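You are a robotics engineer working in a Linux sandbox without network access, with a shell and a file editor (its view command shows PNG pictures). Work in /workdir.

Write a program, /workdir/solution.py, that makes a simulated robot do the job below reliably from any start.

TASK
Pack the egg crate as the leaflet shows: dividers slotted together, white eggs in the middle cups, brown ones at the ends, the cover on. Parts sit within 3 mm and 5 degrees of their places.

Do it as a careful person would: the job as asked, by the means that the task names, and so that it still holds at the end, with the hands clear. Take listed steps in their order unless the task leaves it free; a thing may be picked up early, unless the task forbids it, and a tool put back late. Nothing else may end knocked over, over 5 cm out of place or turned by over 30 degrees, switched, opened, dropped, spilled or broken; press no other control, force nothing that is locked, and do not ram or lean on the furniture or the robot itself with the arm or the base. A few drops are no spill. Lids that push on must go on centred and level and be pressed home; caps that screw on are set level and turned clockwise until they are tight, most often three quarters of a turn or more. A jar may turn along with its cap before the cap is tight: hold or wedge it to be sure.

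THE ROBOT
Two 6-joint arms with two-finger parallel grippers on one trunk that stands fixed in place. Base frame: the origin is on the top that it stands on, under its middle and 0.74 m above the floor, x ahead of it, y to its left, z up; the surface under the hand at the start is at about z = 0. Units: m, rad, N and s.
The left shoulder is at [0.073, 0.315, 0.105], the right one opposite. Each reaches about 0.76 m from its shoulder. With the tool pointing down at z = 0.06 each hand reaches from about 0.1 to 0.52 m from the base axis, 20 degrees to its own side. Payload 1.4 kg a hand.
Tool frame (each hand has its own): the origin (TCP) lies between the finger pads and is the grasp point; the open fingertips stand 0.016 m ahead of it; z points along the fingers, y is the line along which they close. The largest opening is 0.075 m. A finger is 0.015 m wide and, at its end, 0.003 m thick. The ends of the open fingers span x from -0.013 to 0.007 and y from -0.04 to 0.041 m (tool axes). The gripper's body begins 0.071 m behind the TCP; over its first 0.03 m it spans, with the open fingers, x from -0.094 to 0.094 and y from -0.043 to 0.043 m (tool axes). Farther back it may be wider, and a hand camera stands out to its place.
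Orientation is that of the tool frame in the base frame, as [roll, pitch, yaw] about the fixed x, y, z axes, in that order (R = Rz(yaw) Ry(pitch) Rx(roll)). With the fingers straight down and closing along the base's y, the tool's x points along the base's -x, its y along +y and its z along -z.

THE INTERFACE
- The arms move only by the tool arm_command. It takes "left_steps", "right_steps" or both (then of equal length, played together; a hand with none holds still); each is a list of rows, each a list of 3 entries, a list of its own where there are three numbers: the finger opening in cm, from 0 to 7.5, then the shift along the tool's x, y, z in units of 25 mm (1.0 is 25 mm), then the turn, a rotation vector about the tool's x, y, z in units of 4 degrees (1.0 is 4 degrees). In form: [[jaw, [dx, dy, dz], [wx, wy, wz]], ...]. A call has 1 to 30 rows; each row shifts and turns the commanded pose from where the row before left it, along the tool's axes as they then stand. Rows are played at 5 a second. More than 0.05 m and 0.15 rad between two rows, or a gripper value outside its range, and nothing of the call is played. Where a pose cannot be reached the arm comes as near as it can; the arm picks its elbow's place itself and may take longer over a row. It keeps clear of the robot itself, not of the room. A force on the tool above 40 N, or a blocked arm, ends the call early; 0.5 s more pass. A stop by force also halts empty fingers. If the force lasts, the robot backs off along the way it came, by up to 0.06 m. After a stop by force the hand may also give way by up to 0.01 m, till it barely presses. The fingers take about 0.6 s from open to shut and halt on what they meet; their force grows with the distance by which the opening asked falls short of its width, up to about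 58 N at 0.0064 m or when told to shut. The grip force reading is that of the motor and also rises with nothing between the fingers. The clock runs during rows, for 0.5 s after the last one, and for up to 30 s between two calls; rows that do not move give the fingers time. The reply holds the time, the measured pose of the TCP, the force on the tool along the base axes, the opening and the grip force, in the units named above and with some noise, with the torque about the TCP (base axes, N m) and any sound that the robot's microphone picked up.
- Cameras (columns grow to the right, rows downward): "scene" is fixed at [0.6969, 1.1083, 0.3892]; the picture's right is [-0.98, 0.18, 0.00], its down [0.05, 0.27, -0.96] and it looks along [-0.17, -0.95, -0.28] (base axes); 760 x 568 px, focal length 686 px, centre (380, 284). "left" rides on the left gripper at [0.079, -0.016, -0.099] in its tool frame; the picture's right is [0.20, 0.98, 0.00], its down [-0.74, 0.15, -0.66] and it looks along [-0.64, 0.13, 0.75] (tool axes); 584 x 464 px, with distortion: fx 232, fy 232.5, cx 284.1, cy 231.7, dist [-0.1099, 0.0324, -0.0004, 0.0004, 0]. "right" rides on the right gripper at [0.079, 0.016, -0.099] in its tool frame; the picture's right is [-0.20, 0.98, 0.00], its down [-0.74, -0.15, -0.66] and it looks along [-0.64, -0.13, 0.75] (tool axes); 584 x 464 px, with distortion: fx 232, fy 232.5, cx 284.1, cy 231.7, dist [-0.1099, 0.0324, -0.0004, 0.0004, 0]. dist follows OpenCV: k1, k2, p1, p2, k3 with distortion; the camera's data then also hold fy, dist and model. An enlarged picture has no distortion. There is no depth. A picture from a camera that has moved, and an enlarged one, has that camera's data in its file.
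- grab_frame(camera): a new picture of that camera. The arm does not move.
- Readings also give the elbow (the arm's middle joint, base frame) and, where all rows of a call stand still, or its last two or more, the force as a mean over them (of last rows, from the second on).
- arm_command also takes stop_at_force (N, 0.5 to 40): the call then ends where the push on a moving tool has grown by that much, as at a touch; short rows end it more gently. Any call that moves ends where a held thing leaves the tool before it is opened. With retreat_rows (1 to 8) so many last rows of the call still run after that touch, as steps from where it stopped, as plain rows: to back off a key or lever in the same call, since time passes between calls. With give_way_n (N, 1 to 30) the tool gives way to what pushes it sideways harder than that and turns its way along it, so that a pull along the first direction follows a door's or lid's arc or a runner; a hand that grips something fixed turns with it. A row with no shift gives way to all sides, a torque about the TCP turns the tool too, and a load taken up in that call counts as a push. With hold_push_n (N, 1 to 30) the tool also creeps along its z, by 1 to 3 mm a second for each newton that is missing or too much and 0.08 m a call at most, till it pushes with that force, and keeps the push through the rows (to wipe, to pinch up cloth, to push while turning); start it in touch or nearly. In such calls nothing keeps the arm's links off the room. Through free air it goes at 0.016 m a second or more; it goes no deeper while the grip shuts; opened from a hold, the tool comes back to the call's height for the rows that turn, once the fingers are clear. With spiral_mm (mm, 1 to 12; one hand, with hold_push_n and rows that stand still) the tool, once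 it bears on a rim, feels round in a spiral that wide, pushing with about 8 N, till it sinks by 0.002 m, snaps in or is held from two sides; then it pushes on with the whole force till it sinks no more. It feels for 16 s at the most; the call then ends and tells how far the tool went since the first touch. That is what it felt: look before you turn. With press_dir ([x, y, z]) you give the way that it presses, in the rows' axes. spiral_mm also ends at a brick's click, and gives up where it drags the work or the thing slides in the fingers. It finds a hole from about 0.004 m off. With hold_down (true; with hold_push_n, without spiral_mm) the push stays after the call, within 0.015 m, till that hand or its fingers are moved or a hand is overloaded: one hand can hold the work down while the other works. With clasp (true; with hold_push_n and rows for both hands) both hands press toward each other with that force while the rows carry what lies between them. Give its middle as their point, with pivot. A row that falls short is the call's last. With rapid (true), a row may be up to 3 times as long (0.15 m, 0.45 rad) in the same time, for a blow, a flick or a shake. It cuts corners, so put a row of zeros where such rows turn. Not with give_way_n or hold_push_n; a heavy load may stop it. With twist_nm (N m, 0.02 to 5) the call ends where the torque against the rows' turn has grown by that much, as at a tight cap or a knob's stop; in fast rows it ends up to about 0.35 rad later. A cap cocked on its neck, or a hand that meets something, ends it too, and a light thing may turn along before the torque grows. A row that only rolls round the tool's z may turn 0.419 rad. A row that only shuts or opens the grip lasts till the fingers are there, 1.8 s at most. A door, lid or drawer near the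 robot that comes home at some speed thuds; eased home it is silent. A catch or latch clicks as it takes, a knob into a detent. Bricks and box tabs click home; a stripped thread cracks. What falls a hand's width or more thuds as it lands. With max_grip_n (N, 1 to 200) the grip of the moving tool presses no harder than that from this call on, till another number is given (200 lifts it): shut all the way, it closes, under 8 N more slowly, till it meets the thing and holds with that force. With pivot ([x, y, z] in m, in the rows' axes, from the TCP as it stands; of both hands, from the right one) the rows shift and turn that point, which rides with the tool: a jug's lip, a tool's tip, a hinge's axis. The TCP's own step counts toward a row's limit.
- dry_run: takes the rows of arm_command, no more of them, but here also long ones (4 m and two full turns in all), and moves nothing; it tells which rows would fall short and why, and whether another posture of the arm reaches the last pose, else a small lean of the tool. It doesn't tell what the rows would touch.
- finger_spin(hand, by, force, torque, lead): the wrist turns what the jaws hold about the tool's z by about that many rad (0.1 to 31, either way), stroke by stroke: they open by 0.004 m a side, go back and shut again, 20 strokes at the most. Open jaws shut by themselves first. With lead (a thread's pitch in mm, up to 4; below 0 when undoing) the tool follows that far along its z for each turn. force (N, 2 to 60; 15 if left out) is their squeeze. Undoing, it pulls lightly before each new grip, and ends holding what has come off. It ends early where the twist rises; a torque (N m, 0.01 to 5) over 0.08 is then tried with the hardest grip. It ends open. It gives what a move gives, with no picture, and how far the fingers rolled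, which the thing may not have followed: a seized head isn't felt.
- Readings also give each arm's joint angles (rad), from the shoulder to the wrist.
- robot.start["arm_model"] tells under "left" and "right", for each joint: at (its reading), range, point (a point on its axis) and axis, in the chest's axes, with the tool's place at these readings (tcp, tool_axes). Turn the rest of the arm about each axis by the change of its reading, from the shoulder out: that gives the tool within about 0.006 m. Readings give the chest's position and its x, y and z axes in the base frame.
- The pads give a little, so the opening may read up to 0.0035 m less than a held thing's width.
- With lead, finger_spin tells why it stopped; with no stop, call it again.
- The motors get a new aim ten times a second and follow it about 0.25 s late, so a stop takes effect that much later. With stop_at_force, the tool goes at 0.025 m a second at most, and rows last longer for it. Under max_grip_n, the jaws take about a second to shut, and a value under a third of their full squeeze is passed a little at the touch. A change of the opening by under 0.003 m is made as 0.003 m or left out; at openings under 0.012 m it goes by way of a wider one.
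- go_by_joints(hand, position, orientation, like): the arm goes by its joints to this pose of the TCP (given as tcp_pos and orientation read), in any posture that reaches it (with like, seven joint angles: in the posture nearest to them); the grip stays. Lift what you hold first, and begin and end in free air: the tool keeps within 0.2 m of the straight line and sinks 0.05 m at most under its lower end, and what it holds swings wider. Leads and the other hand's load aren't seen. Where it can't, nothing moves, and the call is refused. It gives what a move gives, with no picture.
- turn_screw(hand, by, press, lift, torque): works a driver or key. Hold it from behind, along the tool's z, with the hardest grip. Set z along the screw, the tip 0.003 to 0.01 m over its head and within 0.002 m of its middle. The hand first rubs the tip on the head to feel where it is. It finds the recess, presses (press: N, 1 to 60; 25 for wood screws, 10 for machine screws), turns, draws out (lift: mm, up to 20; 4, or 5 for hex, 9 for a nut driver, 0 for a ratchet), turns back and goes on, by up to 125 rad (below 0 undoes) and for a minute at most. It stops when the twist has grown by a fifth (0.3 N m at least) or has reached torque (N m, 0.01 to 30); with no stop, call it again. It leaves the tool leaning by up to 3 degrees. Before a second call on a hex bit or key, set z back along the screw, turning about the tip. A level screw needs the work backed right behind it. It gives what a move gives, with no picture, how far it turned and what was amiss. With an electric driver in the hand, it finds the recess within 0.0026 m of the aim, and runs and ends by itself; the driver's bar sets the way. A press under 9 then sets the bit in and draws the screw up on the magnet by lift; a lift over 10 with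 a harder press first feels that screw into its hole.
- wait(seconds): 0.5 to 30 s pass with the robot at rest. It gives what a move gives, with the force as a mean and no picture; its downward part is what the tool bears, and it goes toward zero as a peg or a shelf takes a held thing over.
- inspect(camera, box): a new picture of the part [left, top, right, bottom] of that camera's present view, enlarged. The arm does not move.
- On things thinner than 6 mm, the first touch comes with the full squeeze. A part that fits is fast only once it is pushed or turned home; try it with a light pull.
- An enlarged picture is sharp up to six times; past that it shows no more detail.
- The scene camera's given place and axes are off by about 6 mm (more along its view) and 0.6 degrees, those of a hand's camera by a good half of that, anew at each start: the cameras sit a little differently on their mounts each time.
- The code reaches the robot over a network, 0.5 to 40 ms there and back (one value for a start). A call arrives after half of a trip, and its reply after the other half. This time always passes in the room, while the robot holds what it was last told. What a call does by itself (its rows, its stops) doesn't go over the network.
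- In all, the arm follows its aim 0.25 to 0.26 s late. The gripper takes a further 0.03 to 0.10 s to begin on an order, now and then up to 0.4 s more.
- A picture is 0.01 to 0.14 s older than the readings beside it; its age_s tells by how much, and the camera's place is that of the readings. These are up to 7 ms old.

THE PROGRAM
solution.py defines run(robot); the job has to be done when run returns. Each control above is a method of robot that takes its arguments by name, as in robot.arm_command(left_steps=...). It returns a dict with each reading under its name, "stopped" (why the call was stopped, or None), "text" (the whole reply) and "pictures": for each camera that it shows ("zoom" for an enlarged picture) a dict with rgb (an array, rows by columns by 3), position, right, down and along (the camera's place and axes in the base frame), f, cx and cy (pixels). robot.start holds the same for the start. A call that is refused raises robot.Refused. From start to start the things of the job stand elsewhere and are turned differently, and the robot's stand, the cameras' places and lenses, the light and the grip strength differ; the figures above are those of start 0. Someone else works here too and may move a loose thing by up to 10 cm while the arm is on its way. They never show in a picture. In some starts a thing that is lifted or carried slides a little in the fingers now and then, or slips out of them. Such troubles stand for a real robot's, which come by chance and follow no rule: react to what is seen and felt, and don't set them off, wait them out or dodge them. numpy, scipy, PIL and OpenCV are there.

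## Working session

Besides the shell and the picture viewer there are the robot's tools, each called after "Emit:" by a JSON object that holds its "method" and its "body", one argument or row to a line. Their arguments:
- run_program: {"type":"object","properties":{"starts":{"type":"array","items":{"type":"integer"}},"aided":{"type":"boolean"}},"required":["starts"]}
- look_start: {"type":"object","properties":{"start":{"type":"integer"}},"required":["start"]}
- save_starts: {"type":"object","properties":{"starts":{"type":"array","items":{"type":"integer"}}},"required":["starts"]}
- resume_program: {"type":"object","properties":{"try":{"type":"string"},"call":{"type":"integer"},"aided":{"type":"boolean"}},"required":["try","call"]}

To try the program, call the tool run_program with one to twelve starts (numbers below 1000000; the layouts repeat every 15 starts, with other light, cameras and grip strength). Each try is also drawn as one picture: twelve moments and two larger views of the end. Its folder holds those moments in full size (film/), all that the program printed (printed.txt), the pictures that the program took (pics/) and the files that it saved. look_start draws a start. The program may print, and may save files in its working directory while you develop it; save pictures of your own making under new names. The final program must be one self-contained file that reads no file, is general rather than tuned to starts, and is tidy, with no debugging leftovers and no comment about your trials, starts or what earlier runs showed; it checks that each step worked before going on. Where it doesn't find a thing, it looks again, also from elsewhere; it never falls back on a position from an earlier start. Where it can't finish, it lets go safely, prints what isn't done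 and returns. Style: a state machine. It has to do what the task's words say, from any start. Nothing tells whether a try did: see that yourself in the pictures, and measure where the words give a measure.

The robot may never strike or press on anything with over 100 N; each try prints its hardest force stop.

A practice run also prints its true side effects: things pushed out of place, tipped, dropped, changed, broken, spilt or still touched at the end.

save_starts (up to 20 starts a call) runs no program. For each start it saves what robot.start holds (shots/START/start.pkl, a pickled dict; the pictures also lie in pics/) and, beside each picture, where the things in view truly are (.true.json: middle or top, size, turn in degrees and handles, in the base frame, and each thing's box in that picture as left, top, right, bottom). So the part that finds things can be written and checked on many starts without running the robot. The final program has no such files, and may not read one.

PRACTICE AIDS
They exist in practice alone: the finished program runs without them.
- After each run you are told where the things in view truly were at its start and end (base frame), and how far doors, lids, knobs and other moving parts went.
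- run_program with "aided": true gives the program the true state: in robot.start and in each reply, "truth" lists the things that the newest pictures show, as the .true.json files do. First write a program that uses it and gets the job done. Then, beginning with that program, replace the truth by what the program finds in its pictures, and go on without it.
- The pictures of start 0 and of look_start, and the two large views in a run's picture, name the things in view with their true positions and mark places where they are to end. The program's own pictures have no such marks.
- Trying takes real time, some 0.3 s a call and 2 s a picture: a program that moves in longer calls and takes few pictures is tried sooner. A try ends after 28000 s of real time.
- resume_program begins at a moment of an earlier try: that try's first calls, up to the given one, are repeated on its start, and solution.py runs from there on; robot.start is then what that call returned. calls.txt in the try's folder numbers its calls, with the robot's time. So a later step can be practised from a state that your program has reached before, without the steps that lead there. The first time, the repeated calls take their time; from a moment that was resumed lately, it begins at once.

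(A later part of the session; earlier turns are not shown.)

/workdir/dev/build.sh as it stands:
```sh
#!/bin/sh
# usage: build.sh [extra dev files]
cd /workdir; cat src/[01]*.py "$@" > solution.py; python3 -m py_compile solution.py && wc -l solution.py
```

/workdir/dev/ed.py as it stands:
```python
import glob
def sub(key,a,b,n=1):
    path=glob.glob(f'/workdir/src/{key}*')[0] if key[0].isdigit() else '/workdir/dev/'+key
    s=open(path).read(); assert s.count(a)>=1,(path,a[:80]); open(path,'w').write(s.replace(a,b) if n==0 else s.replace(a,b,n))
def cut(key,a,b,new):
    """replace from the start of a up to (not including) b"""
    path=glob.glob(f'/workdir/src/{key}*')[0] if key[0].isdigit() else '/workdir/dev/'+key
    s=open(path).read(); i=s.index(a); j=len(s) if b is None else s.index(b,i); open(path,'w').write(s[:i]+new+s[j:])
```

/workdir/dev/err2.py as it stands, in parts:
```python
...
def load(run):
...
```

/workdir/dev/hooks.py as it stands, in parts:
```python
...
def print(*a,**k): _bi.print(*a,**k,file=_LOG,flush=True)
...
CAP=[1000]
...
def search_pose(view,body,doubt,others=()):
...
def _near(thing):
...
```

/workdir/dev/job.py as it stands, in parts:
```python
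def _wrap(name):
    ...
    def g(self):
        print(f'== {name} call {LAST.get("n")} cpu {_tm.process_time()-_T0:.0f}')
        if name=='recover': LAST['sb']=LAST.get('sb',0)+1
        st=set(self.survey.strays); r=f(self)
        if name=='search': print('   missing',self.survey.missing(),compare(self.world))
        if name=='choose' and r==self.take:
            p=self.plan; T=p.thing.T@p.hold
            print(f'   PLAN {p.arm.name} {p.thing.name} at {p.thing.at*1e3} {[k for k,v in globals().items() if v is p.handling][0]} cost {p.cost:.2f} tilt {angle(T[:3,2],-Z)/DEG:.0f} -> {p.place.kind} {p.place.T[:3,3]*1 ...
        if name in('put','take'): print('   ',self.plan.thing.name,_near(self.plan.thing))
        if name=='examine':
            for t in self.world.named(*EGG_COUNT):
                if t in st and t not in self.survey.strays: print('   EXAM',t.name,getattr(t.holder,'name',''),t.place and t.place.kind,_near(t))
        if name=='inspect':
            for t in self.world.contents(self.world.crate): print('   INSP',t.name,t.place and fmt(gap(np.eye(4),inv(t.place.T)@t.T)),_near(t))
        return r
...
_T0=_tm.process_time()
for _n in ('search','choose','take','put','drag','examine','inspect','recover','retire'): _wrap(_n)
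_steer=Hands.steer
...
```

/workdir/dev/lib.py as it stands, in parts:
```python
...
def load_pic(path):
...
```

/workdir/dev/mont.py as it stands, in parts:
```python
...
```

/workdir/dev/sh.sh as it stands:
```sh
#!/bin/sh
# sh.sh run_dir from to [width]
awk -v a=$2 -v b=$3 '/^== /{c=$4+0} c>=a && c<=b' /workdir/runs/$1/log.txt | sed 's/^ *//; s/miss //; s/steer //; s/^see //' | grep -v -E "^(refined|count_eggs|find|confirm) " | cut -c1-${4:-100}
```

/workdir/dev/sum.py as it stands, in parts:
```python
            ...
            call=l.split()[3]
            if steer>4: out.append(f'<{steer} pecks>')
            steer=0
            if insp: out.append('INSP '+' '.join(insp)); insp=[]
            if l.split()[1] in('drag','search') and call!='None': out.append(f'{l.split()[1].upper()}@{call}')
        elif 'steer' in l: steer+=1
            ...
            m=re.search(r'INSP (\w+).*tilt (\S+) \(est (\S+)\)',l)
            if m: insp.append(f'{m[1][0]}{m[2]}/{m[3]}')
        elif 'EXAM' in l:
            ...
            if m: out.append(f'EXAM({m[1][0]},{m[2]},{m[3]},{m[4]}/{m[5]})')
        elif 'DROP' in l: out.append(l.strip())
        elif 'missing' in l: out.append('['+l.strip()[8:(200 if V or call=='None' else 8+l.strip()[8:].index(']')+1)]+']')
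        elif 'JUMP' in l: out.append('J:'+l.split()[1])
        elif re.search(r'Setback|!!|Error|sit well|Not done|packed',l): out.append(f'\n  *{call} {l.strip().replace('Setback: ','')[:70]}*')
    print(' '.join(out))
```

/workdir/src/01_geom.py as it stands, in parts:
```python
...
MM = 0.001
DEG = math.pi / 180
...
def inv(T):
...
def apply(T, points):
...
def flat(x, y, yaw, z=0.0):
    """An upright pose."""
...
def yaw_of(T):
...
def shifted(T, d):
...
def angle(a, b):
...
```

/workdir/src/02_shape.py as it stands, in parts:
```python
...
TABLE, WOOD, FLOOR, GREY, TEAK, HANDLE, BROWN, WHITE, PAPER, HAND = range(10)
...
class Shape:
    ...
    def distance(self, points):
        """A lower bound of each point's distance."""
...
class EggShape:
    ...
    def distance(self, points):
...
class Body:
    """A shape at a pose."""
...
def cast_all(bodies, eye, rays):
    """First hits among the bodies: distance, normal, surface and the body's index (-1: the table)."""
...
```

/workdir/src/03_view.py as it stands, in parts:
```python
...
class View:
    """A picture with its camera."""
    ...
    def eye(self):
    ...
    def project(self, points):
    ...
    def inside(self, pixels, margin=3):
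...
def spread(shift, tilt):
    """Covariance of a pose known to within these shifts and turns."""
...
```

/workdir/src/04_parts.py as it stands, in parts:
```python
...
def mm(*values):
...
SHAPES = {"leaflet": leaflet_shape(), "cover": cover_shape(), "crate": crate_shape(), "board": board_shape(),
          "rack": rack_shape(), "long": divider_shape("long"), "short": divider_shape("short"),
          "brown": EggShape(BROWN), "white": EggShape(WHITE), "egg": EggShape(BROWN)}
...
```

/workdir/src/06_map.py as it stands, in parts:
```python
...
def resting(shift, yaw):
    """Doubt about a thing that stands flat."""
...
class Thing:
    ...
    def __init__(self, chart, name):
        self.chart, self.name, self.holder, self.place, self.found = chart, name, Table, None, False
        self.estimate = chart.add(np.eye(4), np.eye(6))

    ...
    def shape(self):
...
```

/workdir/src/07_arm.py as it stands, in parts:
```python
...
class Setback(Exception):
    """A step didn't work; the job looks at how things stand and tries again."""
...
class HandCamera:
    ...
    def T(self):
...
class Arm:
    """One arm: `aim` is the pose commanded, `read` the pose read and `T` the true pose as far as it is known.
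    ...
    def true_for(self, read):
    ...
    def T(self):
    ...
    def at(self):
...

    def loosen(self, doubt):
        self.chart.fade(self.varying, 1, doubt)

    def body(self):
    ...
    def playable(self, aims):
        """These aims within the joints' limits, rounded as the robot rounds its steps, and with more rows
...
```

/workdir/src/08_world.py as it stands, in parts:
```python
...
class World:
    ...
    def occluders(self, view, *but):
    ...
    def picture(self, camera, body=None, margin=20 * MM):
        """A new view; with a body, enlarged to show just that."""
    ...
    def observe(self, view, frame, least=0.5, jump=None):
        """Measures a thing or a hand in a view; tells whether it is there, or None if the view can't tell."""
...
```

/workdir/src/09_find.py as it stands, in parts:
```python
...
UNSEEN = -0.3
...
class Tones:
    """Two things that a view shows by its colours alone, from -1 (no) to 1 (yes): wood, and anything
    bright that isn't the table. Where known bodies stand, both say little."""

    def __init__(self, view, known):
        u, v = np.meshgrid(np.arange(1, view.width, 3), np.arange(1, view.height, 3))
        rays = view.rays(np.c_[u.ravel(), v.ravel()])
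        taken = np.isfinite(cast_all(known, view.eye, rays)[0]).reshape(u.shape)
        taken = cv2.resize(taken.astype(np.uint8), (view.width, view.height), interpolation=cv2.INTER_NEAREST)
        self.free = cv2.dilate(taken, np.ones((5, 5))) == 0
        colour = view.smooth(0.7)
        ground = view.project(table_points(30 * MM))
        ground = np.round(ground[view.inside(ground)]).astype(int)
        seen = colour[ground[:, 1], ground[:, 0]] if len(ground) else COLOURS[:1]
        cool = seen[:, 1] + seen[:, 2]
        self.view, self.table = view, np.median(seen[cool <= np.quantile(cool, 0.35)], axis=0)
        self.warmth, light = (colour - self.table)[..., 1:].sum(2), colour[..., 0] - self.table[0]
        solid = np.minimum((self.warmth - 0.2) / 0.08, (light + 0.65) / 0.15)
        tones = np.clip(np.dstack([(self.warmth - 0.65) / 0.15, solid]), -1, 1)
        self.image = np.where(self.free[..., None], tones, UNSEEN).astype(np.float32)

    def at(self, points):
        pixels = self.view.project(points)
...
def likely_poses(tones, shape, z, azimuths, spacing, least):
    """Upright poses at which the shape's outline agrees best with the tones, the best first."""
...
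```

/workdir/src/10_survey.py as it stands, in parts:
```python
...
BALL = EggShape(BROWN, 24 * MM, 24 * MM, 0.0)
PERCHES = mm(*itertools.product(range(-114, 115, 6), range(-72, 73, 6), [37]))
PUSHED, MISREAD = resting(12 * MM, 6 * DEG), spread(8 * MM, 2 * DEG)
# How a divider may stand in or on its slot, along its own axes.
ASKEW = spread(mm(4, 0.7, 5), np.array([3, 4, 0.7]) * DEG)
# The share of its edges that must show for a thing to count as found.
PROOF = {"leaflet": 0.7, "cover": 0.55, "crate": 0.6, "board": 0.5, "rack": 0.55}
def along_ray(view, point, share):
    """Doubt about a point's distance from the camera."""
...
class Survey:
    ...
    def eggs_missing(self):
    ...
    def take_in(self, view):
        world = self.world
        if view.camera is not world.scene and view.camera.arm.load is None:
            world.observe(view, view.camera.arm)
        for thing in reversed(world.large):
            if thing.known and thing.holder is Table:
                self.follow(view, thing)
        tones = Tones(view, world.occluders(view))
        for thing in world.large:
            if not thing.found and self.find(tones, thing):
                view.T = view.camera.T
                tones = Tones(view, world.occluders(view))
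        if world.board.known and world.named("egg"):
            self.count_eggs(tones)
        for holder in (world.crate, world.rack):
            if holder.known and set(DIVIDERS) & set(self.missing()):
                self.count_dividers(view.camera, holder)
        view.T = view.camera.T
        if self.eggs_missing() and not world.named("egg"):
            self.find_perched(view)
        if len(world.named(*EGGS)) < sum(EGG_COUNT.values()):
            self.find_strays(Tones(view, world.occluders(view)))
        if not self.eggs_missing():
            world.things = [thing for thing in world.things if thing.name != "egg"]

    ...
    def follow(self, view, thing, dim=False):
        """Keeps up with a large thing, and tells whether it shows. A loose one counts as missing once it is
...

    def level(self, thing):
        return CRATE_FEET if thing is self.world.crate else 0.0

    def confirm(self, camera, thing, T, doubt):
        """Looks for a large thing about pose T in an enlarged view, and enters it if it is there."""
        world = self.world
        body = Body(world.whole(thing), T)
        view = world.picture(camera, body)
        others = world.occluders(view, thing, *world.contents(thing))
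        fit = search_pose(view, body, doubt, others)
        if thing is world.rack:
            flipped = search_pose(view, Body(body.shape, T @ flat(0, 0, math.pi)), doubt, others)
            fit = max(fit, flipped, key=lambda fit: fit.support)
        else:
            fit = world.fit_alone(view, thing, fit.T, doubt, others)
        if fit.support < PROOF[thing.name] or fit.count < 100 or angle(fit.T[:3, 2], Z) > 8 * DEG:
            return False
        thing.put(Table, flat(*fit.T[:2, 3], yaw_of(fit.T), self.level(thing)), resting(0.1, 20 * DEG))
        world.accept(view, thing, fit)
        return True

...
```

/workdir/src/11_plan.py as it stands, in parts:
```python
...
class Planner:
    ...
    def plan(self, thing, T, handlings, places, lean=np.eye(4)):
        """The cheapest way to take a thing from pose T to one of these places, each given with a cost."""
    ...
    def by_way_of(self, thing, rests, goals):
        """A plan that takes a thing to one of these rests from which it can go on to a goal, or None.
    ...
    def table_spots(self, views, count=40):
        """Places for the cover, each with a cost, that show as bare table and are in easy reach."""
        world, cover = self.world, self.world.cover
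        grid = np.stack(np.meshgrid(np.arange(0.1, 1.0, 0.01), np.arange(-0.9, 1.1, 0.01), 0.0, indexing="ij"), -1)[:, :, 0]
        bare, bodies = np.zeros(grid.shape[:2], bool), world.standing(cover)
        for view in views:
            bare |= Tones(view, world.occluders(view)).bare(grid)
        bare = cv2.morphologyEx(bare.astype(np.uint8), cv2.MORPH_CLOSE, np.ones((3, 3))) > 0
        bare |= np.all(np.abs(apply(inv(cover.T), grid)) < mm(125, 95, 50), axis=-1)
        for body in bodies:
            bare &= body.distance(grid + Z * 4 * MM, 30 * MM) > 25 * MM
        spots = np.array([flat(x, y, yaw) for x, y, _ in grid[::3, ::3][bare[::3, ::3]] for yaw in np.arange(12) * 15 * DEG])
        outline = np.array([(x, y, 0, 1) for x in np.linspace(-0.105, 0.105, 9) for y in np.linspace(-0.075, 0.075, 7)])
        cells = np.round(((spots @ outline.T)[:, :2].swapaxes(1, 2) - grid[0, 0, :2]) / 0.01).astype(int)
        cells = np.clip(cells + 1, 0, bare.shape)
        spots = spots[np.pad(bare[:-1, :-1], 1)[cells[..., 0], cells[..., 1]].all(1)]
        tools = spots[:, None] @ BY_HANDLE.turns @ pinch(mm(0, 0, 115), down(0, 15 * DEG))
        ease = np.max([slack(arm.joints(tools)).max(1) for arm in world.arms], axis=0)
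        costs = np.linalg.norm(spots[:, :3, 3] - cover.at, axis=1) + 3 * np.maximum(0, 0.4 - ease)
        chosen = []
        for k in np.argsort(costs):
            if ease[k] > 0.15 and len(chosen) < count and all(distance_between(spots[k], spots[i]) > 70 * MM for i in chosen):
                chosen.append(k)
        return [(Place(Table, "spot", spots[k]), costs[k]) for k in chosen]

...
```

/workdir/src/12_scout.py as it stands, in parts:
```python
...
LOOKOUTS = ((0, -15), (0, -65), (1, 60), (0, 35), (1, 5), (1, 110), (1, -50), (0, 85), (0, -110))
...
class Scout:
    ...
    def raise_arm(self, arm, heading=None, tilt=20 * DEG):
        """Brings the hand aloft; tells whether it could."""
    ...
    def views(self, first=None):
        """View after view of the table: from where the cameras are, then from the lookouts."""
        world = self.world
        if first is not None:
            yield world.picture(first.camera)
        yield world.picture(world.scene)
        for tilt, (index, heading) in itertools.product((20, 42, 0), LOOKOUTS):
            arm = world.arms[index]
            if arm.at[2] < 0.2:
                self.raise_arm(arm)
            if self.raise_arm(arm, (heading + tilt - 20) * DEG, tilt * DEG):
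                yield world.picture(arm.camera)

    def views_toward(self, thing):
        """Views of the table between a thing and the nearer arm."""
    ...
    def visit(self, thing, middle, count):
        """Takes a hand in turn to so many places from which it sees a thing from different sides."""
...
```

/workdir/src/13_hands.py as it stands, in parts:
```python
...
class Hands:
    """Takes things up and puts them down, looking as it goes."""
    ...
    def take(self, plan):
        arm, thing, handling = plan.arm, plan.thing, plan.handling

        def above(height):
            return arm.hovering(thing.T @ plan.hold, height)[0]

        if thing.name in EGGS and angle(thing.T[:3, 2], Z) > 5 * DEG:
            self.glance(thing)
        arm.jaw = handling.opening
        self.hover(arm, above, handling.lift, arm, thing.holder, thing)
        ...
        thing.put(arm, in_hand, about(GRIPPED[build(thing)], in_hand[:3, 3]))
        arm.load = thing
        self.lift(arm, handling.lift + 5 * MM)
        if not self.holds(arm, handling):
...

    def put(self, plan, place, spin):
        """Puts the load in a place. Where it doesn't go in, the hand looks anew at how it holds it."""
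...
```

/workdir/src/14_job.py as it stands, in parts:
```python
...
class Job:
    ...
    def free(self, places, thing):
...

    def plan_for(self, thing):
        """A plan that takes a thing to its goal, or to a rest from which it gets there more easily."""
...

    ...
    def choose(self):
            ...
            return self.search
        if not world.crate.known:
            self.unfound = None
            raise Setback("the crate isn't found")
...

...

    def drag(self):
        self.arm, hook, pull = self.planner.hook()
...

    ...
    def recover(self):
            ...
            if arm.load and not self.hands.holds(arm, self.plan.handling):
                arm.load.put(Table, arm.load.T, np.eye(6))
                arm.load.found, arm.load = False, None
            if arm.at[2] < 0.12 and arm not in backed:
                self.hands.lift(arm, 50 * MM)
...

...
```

```bash
cd /workdir && python3 - <<'E'
exec(open('/workdir/dev/ed.py').read())
# fallen things
sub('06','''        self.chart, self.name, self.holder, self.place, self.found = chart, name, Table, None, False
''','''        self.chart, self.name, self.holder, self.place = chart, name, Table, None
        self.found, self.fallen = False, False
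''')
sub('06','''    def loosen(self, doubt):
        """Adds doubt given along the base axes."""''','''    def lose(self):
        """It has slipped out of a hand; all that is known is where that was."""
        self.put(Table, self.T, np.eye(6))
        self.found, self.fallen = False, True

    def loosen(self, doubt):
        """Adds doubt given along the base axes."""''')
sub('14','''                arm.load.put(Table, arm.load.T, np.eye(6))
                arm.load.found, arm.load = False, None
''','''                arm.load.lose()
                arm.load = None
''')
sub('13','        arm.load = thing\n','        arm.load, thing.fallen = thing, False\n')
sub('10','''            world.observe(view, view.camera.arm)
        for thing in reversed(world.large):
            if thing.known and thing.holder is Table:
                self.follow(view, thing)
''','''            world.observe(view, view.camera.arm)
        if world.cover.fallen and not world.cover.found and not self.find_fallen(view, world.cover):
            return
        for thing in reversed(world.large):
            if thing.known and thing.holder is Table:
                self.follow(view, thing)
''')
sub('10','''    def level(self, thing):''','''    def find_fallen(self, view, thing):
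        """Looks for a thing about where it fell, and wherever else its outline shows. It may lean on something."""
        others, azimuths = self.world.occluders(view), tuple((np.arange(15) + 0.5) * 12 * DEG)
        starts = [flat(*(thing.at[:2] + aside), yaw_of(thing.T)) for aside in mm((0, 0), (45, 0), (-45, 0), (0, 45), (0, -45))]
        starts += [T for _, T in likely_poses(Tones(view, others), thing.shape, 0.0, azimuths, 15 * MM, 0.3)[:4]]
        fits = [search_pose(view, Body(thing.shape, shifted(T, Z * 10 * MM)), LEANING, others) for T in starts]
        best = max(fits, key=lambda fit: fit.count * fit.support)
        doubt = spread(2 * MM, 1.5 * DEG) + along_ray(view, best.T[:3, 3], 0.02)
        return best.support > PROOF[thing.name] - 0.15 and self.confirm(view.camera, thing, best.T, doubt)

    def level(self, thing):''')
sub('10','''        if fit.support < PROOF[thing.name] or fit.count < 100 or angle(fit.T[:3, 2], Z) > 8 * DEG:
            return False
        thing.put(Table, flat(*fit.T[:2, 3], yaw_of(fit.T), self.level(thing)), resting(0.1, 20 * DEG))
''','''        if fit.support < PROOF[thing.name] or fit.count < 100 or angle(fit.T[:3, 2], Z) > (45 if thing.fallen else 8) * DEG:
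            return False
        if thing.fallen:
            thing.put(Table, fit.T, spread(0.1, 20 * DEG))
        else:
            thing.put(Table, flat(*fit.T[:2, 3], yaw_of(fit.T), self.level(thing)), resting(0.1, 20 * DEG))
''')
sub('10','''PUSHED, MISREAD = resting(12 * MM, 6 * DEG), spread(8 * MM, 2 * DEG)
''','''PUSHED, MISREAD = resting(12 * MM, 6 * DEG), spread(8 * MM, 2 * DEG)
LEANING = spread(mm(15, 15, 10), 8 * DEG)
''')
# uncover
sub('14','''        if not world.crate.known:
''','''        if self.covered():
            return self.uncover
        if not world.crate.known:
''')
sub('14','''    def plan_for(self, thing):''','''    def covered(self):
        """Tells whether the cover has fallen on the crate."""
        cover, crate = self.world.cover, self.world.crate
        return cover.known and cover.fallen and crate.body().distance(apply(cover.T, cover.shape.points), 30 * MM).min() < 10 * MM

    def plan_for(self, thing):''')
sub('14','''    def drag(self):''','''    def uncover(self):
        """Sets a fallen cover aside, so that what lies under it can be looked over."""
        cover, self.inspected = self.world.cover, False
        spots = self.planner.table_spots(self.scout.views_toward(cover))
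        self.plan = self.planner.by_way_of(cover, spots, self.free(self.world.goals, cover))
        if self.plan is None:
            cover.found = False
            raise Setback("the cover can't be taken off the crate")
        return self.take

    def drag(self):''')
sub('11','''        bare |= np.all(np.abs(apply(inv(cover.T), grid)) < mm(125, 95, 50), axis=-1)
''','''        bare |= np.all(np.abs(apply(inv(cover.T), grid)) < mm(125, 95, 50), axis=-1) & (not cover.fallen)
''')
# paper-aware tones
sub('09','''        taken = np.isfinite(cast_all(known, view.eye, rays)[0]).reshape(u.shape)
        taken = cv2.resize(taken.astype(np.uint8), (view.width, view.height), interpolation=cv2.INTER_NEAREST)
        self.free = cv2.dilate(taken, np.ones((5, 5))) == 0
''','''        dist, _, surface, index = cast_all(known, view.eye, rays)
        paper = np.isin(index, [k for k, body in enumerate(known) if body.shape is SHAPES["leaflet"]]) & (surface == PAPER)
        taken = np.dstack([np.isfinite(dist).reshape(u.shape), (np.isfinite(dist) & ~paper).reshape(u.shape)])
        taken = cv2.resize(taken.astype(np.uint8), (view.width, view.height), interpolation=cv2.INTER_NEAREST)
        self.free, plain = np.moveaxis(cv2.dilate(taken, np.ones((5, 5))) == 0, -1, 0)
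''')
sub('09','''        self.image = np.where(self.free[..., None], tones, UNSEEN).astype(np.float32)
''','''        self.image = np.where(self.free[..., None], tones, UNSEEN).astype(np.float32)
        self.image[plain & ~self.free, 1] = np.maximum(tones[plain & ~self.free, 0], UNSEEN)
''')
sub('09','''bright that isn't the table. Where known bodies stand, both say little."""''','''bright that isn't the table. Where known bodies stand, both say little; only brown shows before white paper."""''')
# nooks
sub('12','''        """View after view of the table: from where the cameras are, then from the lookouts."""''','''        """View after view of the table: from where the cameras are, from the lookouts and into the nooks."""''')
sub('12','''        for tilt, (index, heading) in itertools.product((20, 42, 0), LOOKOUTS):
            arm = world.arms[index]
            if arm.at[2] < 0.2:
                self.raise_arm(arm)
            if self.raise_arm(arm, (heading + tilt - 20) * DEG, tilt * DEG):
                yield world.picture(arm.camera)
''','''        for tilt in (20, 42, 0):
            for index, heading in LOOKOUTS:
                arm = world.arms[index]
                if arm.at[2] < 0.2:
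                    self.raise_arm(arm)
                if self.raise_arm(arm, (heading + tilt - 20) * DEG, tilt * DEG):
                    yield world.picture(arm.camera)
            for nook in self.nooks() if tilt == 20 and self.survey.eggs_missing() else ():
                yield from (world.picture(arm.camera) for arm in self.visit(None, nook, 1))

    def nooks(self):
        """Points beside the large things, where an egg may have rolled to."""
        for thing in self.world.large:
            half = thing.shape.corners.max(0) + 8 * MM
            for side in ((0.5, -1), (-0.5, -1), (0, 1), (1, 0), (-1, 0)) if thing.known else ():
                yield apply(thing.T, np.r_[half[:2] * side, 8 * MM])
''')
E
cat > dev/t22.py <<'E'
exec(open('/workdir/dev/lib.py').read())
d='/workdir/runs/055_start53/pics/'
fs=sorted([f for f in glob.glob(d+'*.png') if 'zoom' not in f],key=lambda f:int(f.split('/')[-1].split('_')[0]))
L=flat(.618,-.171,-93*DEG); 
if L[:3,1]@L[:3,3]<0: L=L@flat(0,0,math.pi)
others=[Body(SHAPES['leaflet'],L)]
for f in fs[:30]:
    v=View(load_pic(f))
    if not v.inside(v.project(np.array([.499,-.245,.022])),20): continue
    c=likely_poses(Tones(v,others),BALL,24*MM,(math.pi,),6*MM,0.3)[:8]
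    print(f.split('/')[-1],[(round(float(s),2),(T[:2,3]*1e3).round().astype(int).tolist()) for s,T in c if T[0,3]>.42 and T[1,3]<.1])
E
python3 dev/t22.py
```

```text
000_scene.png [(0.56, [482, -246])]
000_right.png [(0.59, [482, -246]), (0.42, [494, -414]), (0.42, [782, -480]), (0.42, [734, -462]), (0.39, [716, -456])]
001_scene.png [(0.56, [482, -246])]
012_left.png [(0.59, [470, -282]), (0.47, [644, -678]), (0.44, [602, -516])]
017_left.png [(0.56, [464, -222]), (0.45, [662, -720])]
024_right.png [(0.6, [458, -258])]
034_right.png [(0.6, [464, -246]), (0.44, [476, -342]), (0.43, [614, -588])]
053_left.png [(0.4, [488, -252])]
062_left.png [(0.55, [464, -210])]
073_right.png [(0.45, [452, -246]), (0.44, [476, -348]), (0.41, [476, -324]), (0.38, [482, -180]), (0.36, [488, -162])]
090_left.png [(0.5, [488, -240]), (0.39, [476, -222])]
094_left.png []
099_left.png []
103_right.png []
115_right.png [(0.48, [488, -594]), (0.44, [548, -588])]
```

```bash
cd /workdir && cat > dev/dropc.py <<'E'

# injected drops while a thing is carried to its goal
_rng=np.random.default_rng(int(_tm.time()*1000)%100000); DROPC=dict(kinds=('cover',),most=3,n=0,armed=None,where=(0.35,1.15)); CAP[0]=1200
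_put0=Hands.put
def _put_drop(self,plan,place,spin):
    if plan.thing.name in DROPC['kinds'] and place in self.world.goals and DROPC['n']<DROPC['most']:
        start=plan.thing.at.copy(); DROPC['armed']=(place.T[:3,3],np.linalg.norm((place.T[:3,3]-start)[:2])*(1-_rng.uniform(*DROPC['where'])))
    try: return _put0(self,plan,place,spin)
    finally: DROPC['armed']=None
Hands.put=_put_drop
_play0=Arm.play
def _play_drop(self,aims,**o):
    if DROPC['armed'] is None or self.load is None: return _play0(self,aims,**o)
    goal,dist=DROPC['armed']; aims=self.playable(aims)
    near=[np.linalg.norm(((self.true_for(a)@self.load.offset)[:3,3]-goal)[:2])<max(dist,12*MM) for a in aims]
    if not any(near): return _play0(self,aims,**o)
    k=near.index(True); aims=(aims+aims[-1:]*4)[:k+4]; DROPC['armed']=None; DROPC['n']+=1
    if len(aims)>30: _play0(self,aims[:-30]); k-=len(aims)-30; aims=aims[-30:]
    rows=self.rows(aims); self.jaw=self.width+14*MM
    for r in rows[self.name+'_steps'][k:]: r[0]=self.jaw*100
    r=self.robot.arm_command(**rows); self.take(r); self.aim=self.read if r['stopped'] else aims[-1]
    print(f'   DROP {dist*1e3:.0f}'); raise Setback(f'injected {DROPC["n"]}')
Arm.play=_play_drop
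E
sed -i "s/'inspect','recover','retire')/'inspect','recover','retire','uncover')/" dev/hooks.py
python3 - <<'E'
exec(open('/workdir/dev/ed.py').read())
sub('hooks.py',"""        if name=='choose' and r==self.take:""","""        if name=='search':
            for t in self.world.things:
                if t.fallen and t.found: print('   FALLEN',t.name,t.at*1e3,_near(t))
        if name in('choose','uncover') and r==self.take:""")
sub('sum.py',"elif 'DROP' in l:","elif 'DROP' in l or 'FALLEN' in l:")
sub('sum.py',"in('drag','search')","in('drag','search','uncover')")
sub('sum.py',"if steer>4:","if steer>9:")
sub('sum.py',"    print(' '.join(out))","    print(re.sub(r'L:(white|brown)/\\d+ ','e ',' '.join(out)))")
sub('sum.py',"insp.append(f'{m[1][0]}{m[2]}/{m[3]}')","insp+=[f'{m[1][0]}{m[2]}/{m[3]}']*(float(m[3])>2.9 or m[2] not in '012')")
sub('sum.py',"l.strip().replace('Setback: ','')[:70]","re.sub('the .* arm stopped: stopped in ','',l.strip().replace('Setback: ',''))[:60]")
E
sh dev/build.sh dev/hooks.py dev/dropc.py dev/job.py
```

```text
2690 solution.pyTraceback (most recent call last):
  File "<stdin>", line 2, in <module>
  File "<string>", line 4, in sub
AssertionError: ('/workdir/dev/hooks.py', "        if name=='choose' and r==self.take:")
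```

Emit:
{"method": "run_program", "body": {
  "starts": [53,57,61,64],
  "aided": true
}}

```text
start 53: the program ran to its end; ended at 896 s after 683 calls; force stops 0; side effects: none; picture: runs/056_start53/film.png
truly, at the start (base frame, m): egg crate middle [0.277, 0.104, 0.014], turned 13.0 degrees; long divider middle [0.305, 0.32, 0.019], turned -90.0 degrees; short divider middle [0.215, 0.32, 0.019], turned -90.0 degrees; short divider middle [0.26, 0.32, 0.019], turned -90.0 degrees; brown hen egg middle [0.499, -0.245, 0.022], turned 99.0 degrees; white hen egg middle [0.339, -0.162, 0.038], turned -90.0 degrees; brown hen egg middle [0.251, -0.388, 0.021], turned -91.0 degrees; brown hen egg middle [0.261, -0.162, 0.038], turned -90.0 degrees; white hen egg middle [0.261, -0.318, 0.038], turned -90.0 degrees; brown hen egg middle [0.261, -0.24, 0.038], turned -90.0 degrees; crate cover middle [0.465, 0.387, 0.047], turned 133.0 degrees; leaflet middle [0.618, -0.171, 0.133], turned -93.0 degrees
truly, at the end (base frame, m): egg crate middle [0.277, 0.104, 0.014], turned 13.0 degrees; long divider middle [0.276, 0.104, 0.024], turned -167.0 degrees; short divider middle [0.306, 0.111, 0.024], turned 104.0 degrees; short divider middle [0.248, 0.096, 0.024], turned 103.0 degrees; brown hen egg middle [0.329, 0.146, 0.041], turned -85.0 degrees; white hen egg middle [0.284, 0.074, 0.041], turned -64.0 degrees; brown hen egg middle [0.343, 0.088, 0.041], turned 28.0 degrees; brown hen egg middle [0.225, 0.061, 0.041], turned -62.0 degrees; white hen egg middle [0.27, 0.133, 0.041], turned 2.0 degrees; brown hen egg middle [0.212, 0.119, 0.041], turned -43.0 degrees; crate cover middle [0.277, 0.103, 0.058], turned -167.0 degrees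; leaflet middle [0.618, -0.171, 0.133], turned -93.0 degrees
setbacks 10 reseats 5 open [] calls 683 cpu 203

start 57: the program ran to its end; ended at 705 s after 546 calls; force stops 0; side effects: none; picture: runs/056_start57/film.png
truly, at the start (base frame, m): egg crate middle [0.487, 0.18, 0.014], turned 22.0 degrees; long divider middle [0.583, 0.435, 0.019], turned -135.0 degrees; short divider middle [0.52, 0.499, 0.019], turned -135.0 degrees; short divider middle [0.552, 0.467, 0.019], turned -135.0 degrees; brown hen egg middle [0.211, 0.015, 0.038], turned -135.0 degrees; white hen egg middle [0.267, 0.07, 0.038], turned -135.0 degrees; brown hen egg middle [0.116, -0.125, 0.028], turned -101.0 degrees; brown hen egg middle [0.211, 0.125, 0.038], turned -135.0 degrees; white hen egg middle [0.101, 0.015, 0.038], turned -135.0 degrees; brown hen egg middle [0.156, 0.07, 0.038], turned -135.0 degrees; crate cover middle [0.719, 0.362, 0.047], turned 87.0 degrees; leaflet middle [0.558, -0.073, 0.133], turned -134.0 degrees
truly, at the end (base frame, m): egg crate middle [0.487, 0.18, 0.014], turned 22.0 degrees; long divider middle [0.487, 0.179, 0.024], turned -158.0 degrees; short divider middle [0.514, 0.19, 0.024], turned 112.0 degrees; short divider middle [0.459, 0.168, 0.024], turned 112.0 degrees; brown hen egg middle [0.554, 0.175, 0.041], turned -98.0 degrees; white hen egg middle [0.498, 0.152, 0.041], turned -113.0 degrees; brown hen egg middle [0.42, 0.185, 0.041], turned -97.0 degrees; brown hen egg middle [0.442, 0.129, 0.041], turned -118.0 degrees; white hen egg middle [0.475, 0.208, 0.041], turned -10.0 degrees; brown hen egg middle [0.531, 0.23, 0.041], turned -80.0 degrees; crate cover middle [0.487, 0.179, 0.058],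 turned 22.0 degrees
setbacks 4 reseats 0 open [] calls 546 cpu 149

start 61: the program ran to its end; ended at 1598 s after 1044 calls; force stops 0; side effects: none; picture: runs/056_start61/film.png
truly, at the start (base frame, m): egg crate middle [0.403, 0.153, 0.014], turned -126.0 degrees; long divider middle [0.583, 0.435, 0.019], turned -135.0 degrees; short divider middle [0.52, 0.499, 0.019], turned -135.0 degrees; short divider middle [0.552, 0.467, 0.019], turned -135.0 degrees; brown hen egg middle [0.211, 0.015, 0.038], turned -135.0 degrees; white hen egg middle [0.267, 0.07, 0.038], turned -135.0 degrees; brown hen egg middle [0.156, -0.04, 0.038], turned -135.0 degrees; brown hen egg middle [0.211, 0.125, 0.038], turned -135.0 degrees; white hen egg middle [0.101, 0.015, 0.038], turned -135.0 degrees; brown hen egg middle [0.156, 0.07, 0.038], turned -135.0 degrees; crate cover middle [0.758, 0.305, 0.047], turned 93.0 degrees; leaflet middle [0.516, -0.074, 0.133], turned -126.0 degrees
truly, at the end (base frame, m): egg crate middle [0.403, 0.153, 0.014], turned -126.0 degrees; long divider middle [0.403, 0.152, 0.024], turned -126.0 degrees; brown hen egg middle [0.463, 0.183, 0.041], turned 18.0 degrees; brown hen egg middle [0.343, 0.122, 0.041], turned -161.0 degrees; brown hen egg middle [0.392, 0.087, 0.041], turned -81.0 degrees; white hen egg middle [0.379, 0.171, 0.041], turned 40.0 degrees; brown hen egg middle [0.415, 0.217, 0.041], turned -137.0 degrees; crate cover middle [0.415, 0.168, 0.07], turned 54.0 degrees
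setbacks 8 reseats 3 open ['cover'] calls 1044 cpu 344

start 64: the program ran to its end; ended at 1865 s after 1201 calls; force stops 0; side effects: none; picture: runs/056_start64/film.png
truly, at the start (base frame, m): egg crate middle [0.391, 0.246, 0.014], turned -112.0 degrees; long divider middle [0.583, 0.435, 0.019], turned -135.0 degrees; short divider middle [0.52, 0.499, 0.019], turned -135.0 degrees; short divider middle [0.552, 0.467, 0.019], turned -135.0 degrees; brown hen egg middle [0.211, 0.015, 0.038], turned -135.0 degrees; white hen egg middle [0.267, 0.07, 0.038], turned -135.0 degrees; brown hen egg middle [0.156, -0.04, 0.038], turned -135.0 degrees; brown hen egg middle [0.211, 0.125, 0.038], turned -135.0 degrees; white hen egg middle [0.101, 0.015, 0.038], turned -135.0 degrees; brown hen egg middle [0.156, 0.07, 0.038], turned -135.0 degrees; crate cover middle [0.747, 0.358, 0.047], turned -147.0 degrees; leaflet middle [0.499, -0.087, 0.133], turned -138.0 degrees
truly, at the end (base frame, m): egg crate middle [0.391, 0.246, 0.014], turned -112.0 degrees; long divider middle [0.391, 0.246, 0.024], turned -112.0 degrees; short divider middle [0.402, 0.274, 0.024], turned 158.0 degrees; short divider middle [0.38, 0.218, 0.024], turned 158.0 degrees; brown hen egg middle [0.389, 0.317, 0.042], turned -146.0 degrees; white hen egg middle [0.364, 0.258, 0.041], turned 56.0 degrees; brown hen egg middle [0.397, 0.179, 0.041], turned -80.0 degrees; brown hen egg middle [0.344, 0.204, 0.042], turned -57.0 degrees; white hen egg middle [0.421, 0.24, 0.042], turned 31.0 degrees; brown hen egg middle [0.421, 0.424, 0.021], turned -160.0 degrees; crate cover middle [0.391, 0.245, 0.058], turned -112.0 degrees; leaflet middle [0.499,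 -0.087, 0.133], turned -138.0 degrees
.py", line 2369, in search
    for view in self.scout.views(self.arm):
                ~~~~~~~~~~~~~~~~^^^^^^^^^^
  File "solution.py", line 1964, in views
    yield world.picture(arm.camera)
          ~~~~~~~~~~~~~^^^^^^^^^^^^
  File "solution.py", line 1288, in picture
    return camera.took(View(self.robot.grab_frame(camera=camera.name)["pictures"][camera.name]))
                            ~~~~~~~~~~~~~~~~~~~~~^^^^^^^^^^^^^^^^^^^^
  File "solution.py", line 2521, in f
    if s.n>CAP[0]: raise RuntimeError('call cap')
                   ^^^^^^^^^^^^^^^^^^^^^^^^^^^^^^
RuntimeError: call cap

setbacks 11 reseats 2 open ['cover'] calls 1201 cpu 414
```

```bash
cd /workdir; grep -n "r==self.take" dev/*.py | cut -c1-120; python3 - <<'E'
exec(open('/workdir/dev/ed.py').read())
sub('job.py',"""        if name=='choose' and r==self.take:""","""        if name=='search':
            for t in self.world.things:
                if t.fallen and t.found: print('   FALLEN',t.name,t.at*1e3,_near(t))
        if name in('choose','uncover') and r==self.take:""")
sub('job.py',"'inspect','recover','retire')","'inspect','recover','retire','uncover')")
sub('sum.py',"elif 'DROP' in l:","elif 'DROP' in l or 'FALLEN' in l:")
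sub('sum.py',"in('drag','search')","in('drag','search','uncover')")
sub('sum.py',"if steer>4:","if steer>9:")
sub('sum.py',"    print(' '.join(out))","    print(re.sub(r'L:(white|brown)/\\d+ ','e ',' '.join(out)))")
sub('sum.py',"insp.append(f'{m[1][0]}{m[2]}/{m[3]}')","insp+=[f'{m[1][0]}{m[2]}/{m[3]}']*(float(m[3])>2.9 or m[2] not in '012')")
sub('sum.py',"l.strip().replace('Setback: ','')[:70]","re.sub('the .* arm stopped: stopped in ','',l.strip().replace('Setback: ',''))[:60]")
E
python3 dev/sum.py 56
```

```text
dev/job.py:9:        if name=='choose' and r==self.take:
#### 056_start53
[[] leaf 9/-0.1 cove 9/-0.2 crat 7/-0.1 long 9/-0.4 b5 w5 b5 w4 b2(tilt 99/101 h-171) b2(tilt 88/84 h-41)] L:long/0 L:short/10 L:short/0 EXAM(b,,None,101/115.6) EXAM(b,,None,84/86.2) R:brown/6(SHELL 256,-389,21->egg 343,-320) R:white/10 R:white/20 J:white 
  *207 things have moved.* R:brown/10 R:brown/10 R:brown/9 
  *306 no brown one can be brought to its place.* SEARCH@307 [[]] EXAM(b,,None,101/81.0) R:brown/31(SHELL 504,-247,21->egg 267,-241) J:brown 
  *327 the brown one doesn't go in.* 
  *345 !! right hand out of reach, approached as far as the arm can* 
  *345 the right arm stopped: it fell short.* 
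  *346 !! right hand out of reach, approached as far as the arm can* 
  *346 the right arm stopped: it fell short.* R:brown/24 
  *393 The brown one doesn't sit well.* INSP b3/3.1 w3/2.2 b3/4.1 b3/3.3 L:brown/4(SHELL 337,145,41->brown 337,145) INSP b3/3.3 w3/2.1 b3/3.2 L:cover/20(HANDLE 474,385,-0->cover 285,102) DROP -11 
  *441 injected 1.* SEARCH@443 [[]] L:cover/26(HANDLE 449,318,6->cover 285,102) DROP -18 
  *455 injected 2.* SEARCH@457 [[]] 
  *495 The brown one doesn't sit well.* 
  *495 The white one doesn't sit well.* 
  *495 The brown one doesn't sit well.* 
  *495 The brown one doesn't sit well.* INSP b6/6.3 w3/3.8 b4/4.4 b5/5.6 L:white/12(SHELL_TIGHTLY 277,131,41->white 278,131) J:white 
  *511 things have moved.* 
  *515 the white one doesn't go in.* R:brown/5(SHELL_TIGHTLY 233,60,41->brown 233,59) L:brown/26(SHELL 336,144,41->brown 336,145) L:brown/6(SHELL 349,85,41->brown 350,86) L:cover/10(HANDLE 280,510,-0->cover 285,102) DROP 250 
  *651 injected 3.* SEARCH@653 [[]] L:cover/11(HANDLE 371,328,7->cover 285,102) 
  *681 The crate is packed.*
#### 056_start57
[[] leaf 8/0.1 cove 7/-0.3 crat 7/-0.1 long 6/-0.2 b6 b7 w7 w7 b7 b8(tilt 3/0 h-80)] L:long/25 L:short/20 L:short/15 EXAM(b,,None,0/0.8) L:brown/11(SHELL 111,-121,29->brown 413,184) e e e e e L:cover/50(END 712,361,-0->spot 340,390) L:cover/20(HANDLE 340,390,0->cover 479,179) DROP 18 
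  *349 injected 1.* SEARCH@351 [[]] L:cover/20(HANDLE 280,330,-0->cover 479,178) 
  *392 row 7 (left hand): the held thing left the tool; the command* SEARCH@401 [[]] L:cover/19(HANDLE 277,329,-0->cover 479,178) DROP 145 
  *413 injected 2.* SEARCH@415 [[]] L:cover/20(HANDLE 280,450,0->cover 479,178) DROP 121 
  *470 injected 3.* SEARCH@472 [[]] L:cover/20(HANDLE 310,420,0->cover 479,177) 
  *544 The crate is packed.*
#### 056_start61
[[] leaf 2/0.8 cove 9/1.0 crat 5/0.2 long 8/0.6 w2 b1 b3 b2 b3 w3] L:long/25 L:short/20 L:short/15 e e e e e e L:cover/50(END 755,313,0->spot 340,390) L:cover/10(HANDLE 340,390,0->cover 402,157) DROP -2 
  *337 injected 1.* SEARCH@339 [[]] 
  *375 The brown one doesn't sit well.* 
  *375 The brown one doesn't sit well.* 
  *375 The white one doesn't sit well.* INSP b24/21.9 b2/4.3 w6/5.5 L:white/15(SHELL_TIGHTLY 424,139,41->white 425,139) L:brown/12(SHELL 343,128,41->brown 341,126) L:brown/33(SHELL 460,188,41->brown 460,188) INSP b4/3.1 L:cover/10(HANDLE 310,390,-0->cover 401,157) DROP 113 
  *480 injected 2.* SEARCH@482 [[]] L:cover/30(HANDLE 379,272,36->cover 401,156) DROP 5 
  *496 injected 3.* SEARCH@498 J:cover [['cover', 'crate']] 
  *607 the crate isn't found.* SEARCH@607 J:cover J:cover [['cover', 'crate']] 
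  *716 the crate isn't found.* SEARCH@716 J:cover [['cover', 'crate']] 
  *825 the crate isn't found.* SEARCH@825 J:cover J:cover [['cover', 'crate']] 
  *933 the crate isn't found.* SEARCH@933 J:cover [['cover', 'crate']] 
  *1042 the crate isn't found.* 
  *1042 Not done: cover not in place.*
#### 056_start64
[[] leaf 13/0.2 cove 11/0.2 crat 12/-0.3 long 10/-0.3 b12 w12 b12 b12 w12 b12] L:long/25 L:short/15 L:short/15 e e e e e e J:brown INSP b2/3.1 L:cover/65(HANDLE_FROM_AFAR 735,355,-0->spot 370,540) L:cover/10(HANDLE 370,540,0->cover 377,245) DROP 124 
  *340 injected 1.* SEARCH@342 [[]] J:cover J:white 
  *378 The white one doesn't sit well.* 
  *378 The brown one doesn't sit well.* INSP w24/19.2 b15/11.9 L:white/10(SHELL 347,251,41->white 348,255) J:white L:brown/5(SHELL 427,286,41->brown 426,287) INSP b3/1.6 L:cover/10(HANDLE 250,450,-0->cover 376,243) DROP -14 
  *455 injected 2.* SEARCH@457 [[]] INSP b3/1.2 L:cover/10(HANDLE 250,420,-0->cover 375,243) DROP -1 
  *511 injected 3.* SEARCH@513 J:cover [['crate']] J:cover 
  *626 things have moved.* J:cover J:cover 
  *648 the cover one doesn't go in.* J:cover 
  *665 the cover one doesn't go in.* 
  *683 there is no way to put the cover one in.* SEARCH@696 J:cover J:leaflet J:cover J:leaflet J:cover [['crate']] 
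  *806 the crate isn't found.* SEARCH@806 J:cover [['crate']] 
  *912 the crate isn't found.* SEARCH@912 J:cover J:cover [['crate']] 
  *1018 the crate isn't found.* SEARCH@1018 J:cover J:cover [['crate']] 
  *1124 the crate isn't found.* SEARCH@1124 J:cover 
  *1124 if s.n>CAP[0]: raise RuntimeError('call cap')* 
  *1124 RuntimeError: call cap*
```

```bash
cd /workdir && sh dev/sh.sh 056_start61 498 498 110 | grep -E "cover|crate" | head -24; echo; sh dev/sh.sh 056_start64 600 695 120 | grep -v -E "^v[0-9]+ (left|right) (left|right|rack|board|leaf)" | head -70
```

```text
== recover call 498 cpu 135
find_fallen v139 left cover at [407.87 168.84  23.2 ] s0.73 n348
find_fallen v139 left cover at [407.85 168.87  23.21] s0.73 n345
find_fallen v139 left cover at [400.68 157.68  25.35] s0.52 n234
find_fallen v139 left cover at [407.85 168.85  23.21] s0.73 n347
find_fallen v139 left cover at [407.75 169.03  22.93] s0.72 n343
v139 left crate: s0.44 n81 (-0.2 0.0 -0.4 | 0.22 0.15 -0.05)
v139 left crate wide: s0.44 n80 (-0.2 0.0 -0.4 | 0.25 0.25 -0.02)
v139 left cover: s0.55 n316 (0.1 0.3 -0.0 | 0.32 0.11 -0.04)
v139 left cover wide: s0.54 n313 (0.1 0.3 -0.0 | 0.31 0.09 -0.05)
v142 scene cover: s0.53 n376 (0.1 -0.4 -0.1 | -0.02 0.02 0.04)
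v142 scene cover wide: s0.53 n375 (-0.5 -0.9 0.2 | -0.04 0.08 -0.00)
v143 left cover: s0.53 n327 (0.6 -0.3 -0.3 | -0.14 -0.24 0.17)
v143 left cover wide: s0.52 n321 (0.8 -0.5 -0.4 | -0.17 -0.26 0.30)
v144 left cover: s0.51 n333 (1.3 -0.8 -0.7 | -0.32 -0.05 -0.37)
v144 left cover wide: s0.50 n326 (2.1 -0.7 -1.2 | -0.24 -0.09 -0.29)
v145 right cover: s0.73 n355 (0.1 0.9 -0.8 | -0.02 0.14 0.20)
v146 left cover: s0.58 n148 (-1.7 -0.3 1.3 | 0.01 0.02 -0.14)
v146 left cover wide: s0.61 n154 (-2.7 -0.3 1.9 | -0.08 0.03 -0.16)
v147 right cover: s0.80 n152 (1.2 0.5 4.4 | -0.30 -1.11 0.09)
v148 right cover: s0.61 n291 (-0.1 0.7 -0.4 | -0.16 -0.00 -0.13)
v148 right cover wide: s0.58 n196 (-2.5 -1.1 0.9 | -0.20 0.04 -1.33)
v149 right cover: s0.00 n0 (0.1 0.1 0.0 | 0.01 0.00 -0.01)
v150 left cover: s0.00 n0 (0.0 0.1 -0.1 | 0.02 -0.00 0.00)

== choose call 619 cpu 190
v175 left crate: s0.40 n10 (0.8 1.5 0.9 | 0.10 -0.11 0.14)
v176 left crate: s0.03 n1 (2.4 -1.8 4.1 | -0.78 -0.22 0.26)
== take call 626 cpu 196
v177 left cover: s0.15 n72 (14.3 -1.7 -2.6 | 0.57 -0.66 -0.14)
v177 left cover wide: s0.58 n308 (21.2 5.3 0.3 | 0.23 0.54 2.94)
JUMP cover
Setback: things have moved.
== recover call 629 cpu 196
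== choose call 629 cpu 196
v178 left crate: s0.70 n76 (-1.7 -0.5 0.8 | -0.26 -0.14 -0.04)
v179 left crate: s0.58 n69 (-0.3 1.0 1.4 | -0.26 -0.26 0.26)
== take call 636 cpu 201
v180 left cover: s0.51 n244 (-1.7 -0.5 0.4 | 0.13 0.45 -0.24)
v180 left cover wide: s0.50 n242 (-1.6 -0.5 0.3 | 0.09 0.29 -0.24)
v181 left cover: s0.46 n213 (0.1 0.0 -0.1 | -0.02 0.01 0.05)
grip (0, 200) -> 15.7 51.0
v182 left cover: s0.63 n257 (-0.0 -0.0 -0.2 | -0.15 -0.05 0.33)
cover TRUE d[-13.78  -1.09  -0.65] tilt 4 (est 4.3)
== put call 648 cpu 203
v183 scene cover: s0.57 n307 (5.3 2.0 -0.4 | 0.72 -2.92 -0.76)
v183 scene cover wide: s0.56 n306 (5.3 2.0 -0.3 | 0.72 -2.93 -0.75)
JUMP cover
v184 left cover: s0.64 n265 (-1.0 0.4 -0.5 | 0.50 0.34 0.11)
v185 left cover: s0.30 n129 (0.4 0.2 0.2 | 0.11 0.14 0.36)
v185 left cover wide: s0.60 n254 (5.9 4.2 0.6 | 3.08 -3.96 0.16)
JUMP cover
z 20.5 (-19.5 -9.0 -12.3 | -2.99 5.83 -0.18) drop 6.5 Fz 4.6
z 20.6 (-4.0 -0.9 -12.4 | -0.84 1.50 -0.15) drop 6.5 Fz 1.8
z 20.2 (-1.6 -0.1 -12.1 | -0.35 0.57 -0.13) drop 6.5 Fz 3.6
z 20.3 (-1.1 -0.2 -12.2 | -0.15 0.33 0.01) drop 6.5 Fz 3.8
z 20.4 (-1.0 -0.3 -12.3 | -0.15 0.33 0.01) drop 6.5 Fz 4.6
z 20.2 (0.2 0.2 -12.1 | 0.01 0.08 0.19) drop 6.5 Fz 2.7
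z 20.5 (1.1 0.0 -12.3 | 0.13 -0.25 0.13) drop 6.5 Fz 5.0
z 20.5 (1.1 0.2 -12.3 | 0.13 -0.25 0.13) drop 6.5 Fz 4.5
Setback: the cover one doesn't go in.
== recover call 665 cpu 205
== choose call 665 cpu 205
== put call 665 cpu 205
v186 scene cover: s0.63 n328 (16.4 11.2 0.6 | 5.63 -10.15 0.33)
v187 left cover: s0.69 n291 (-0.2 -0.1 1.0 | -0.04 0.02 -0.10)
v188 left cover: s0.19 n82 (0.6 -0.2 0.3 | 0.01 0.10 -0.05)
v188 left cover wide: s0.67 n258 (15.5 9.6 1.0 | 6.78 -10.66 -0.14)
JUMP cover
z 20.4 (-6.9 -3.6 -12.3 | -3.82 6.27 -0.10) drop 6.5 Fz 10.1
z 20.7 (-3.9 -2.7 -12.4 | -2.82 4.35 -0.03) drop 6.5 Fz 5.6
z 20.6 (-6.5 -4.1 -12.3 | -2.84 4.65 -0.05) drop 6.5 Fz 6.9
z 20.6 (-7.7 -4.5 -12.3 | -2.86 4.80 -0.08) drop 6.5 Fz 5.7
z 20.6 (-8.0 -4.4 -12.3 | -2.76 4.86 0.02) drop 6.5 Fz 6.4
z 20.6 (-7.9 -4.7 -12.3 | -2.77 4.86 -0.05) drop 6.5 Fz 6.4
z 20.6 (-7.9 -4.7 -12.3 | -2.77 4.86 -0.05) drop 6.5 Fz 5.8
z 20.4 (-8.5 -5.0 -12.2 | -2.74 4.96 -0.01) drop 6.5 Fz 7.0
Setback: the cover one doesn't go in.
== recover call 683 cpu 206
== choose call 683 cpu 206
== put call 683 cpu 206
z 60.9 (0.0 0.0 -25.5 | 0.00 0.00 0.00) drop 6.5 Fz -2.0
z 51.7 (0.4 0.4 -19.9 | -0.06 -0.15 0.18) drop 6.5 Fz -1.0
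z 42.0 (0.2 -0.2 -14.1 | -0.09 -0.17 0.24) drop 6.5 Fz -1.3
z 33.9 (-1.0 -1.5 -9.2 | -0.43 0.23 0.18) drop 6.5 Fz -1.2
z 27.1 (-1.0 -1.4 -5.1 | -0.38 0.25 0.19) drop 6.5 Fz -1.2
z 24.1 (-0.9 -1.6 -3.3 | -0.40 0.32 0.08) drop 6.5 Fz -0.8
z 23.6 (-1.2 -1.4 -3.1 | -0.30 0.39 0.02) drop 6.5 Fz 0.7
z 23.5 (-1.2 -1.2 -3.0 | -0.37 0.41 0.02) drop 6.5 Fz 1.1
grip (0.044,) -> 43.5 0.0
Setback: there is no way to put the cover one in.
```

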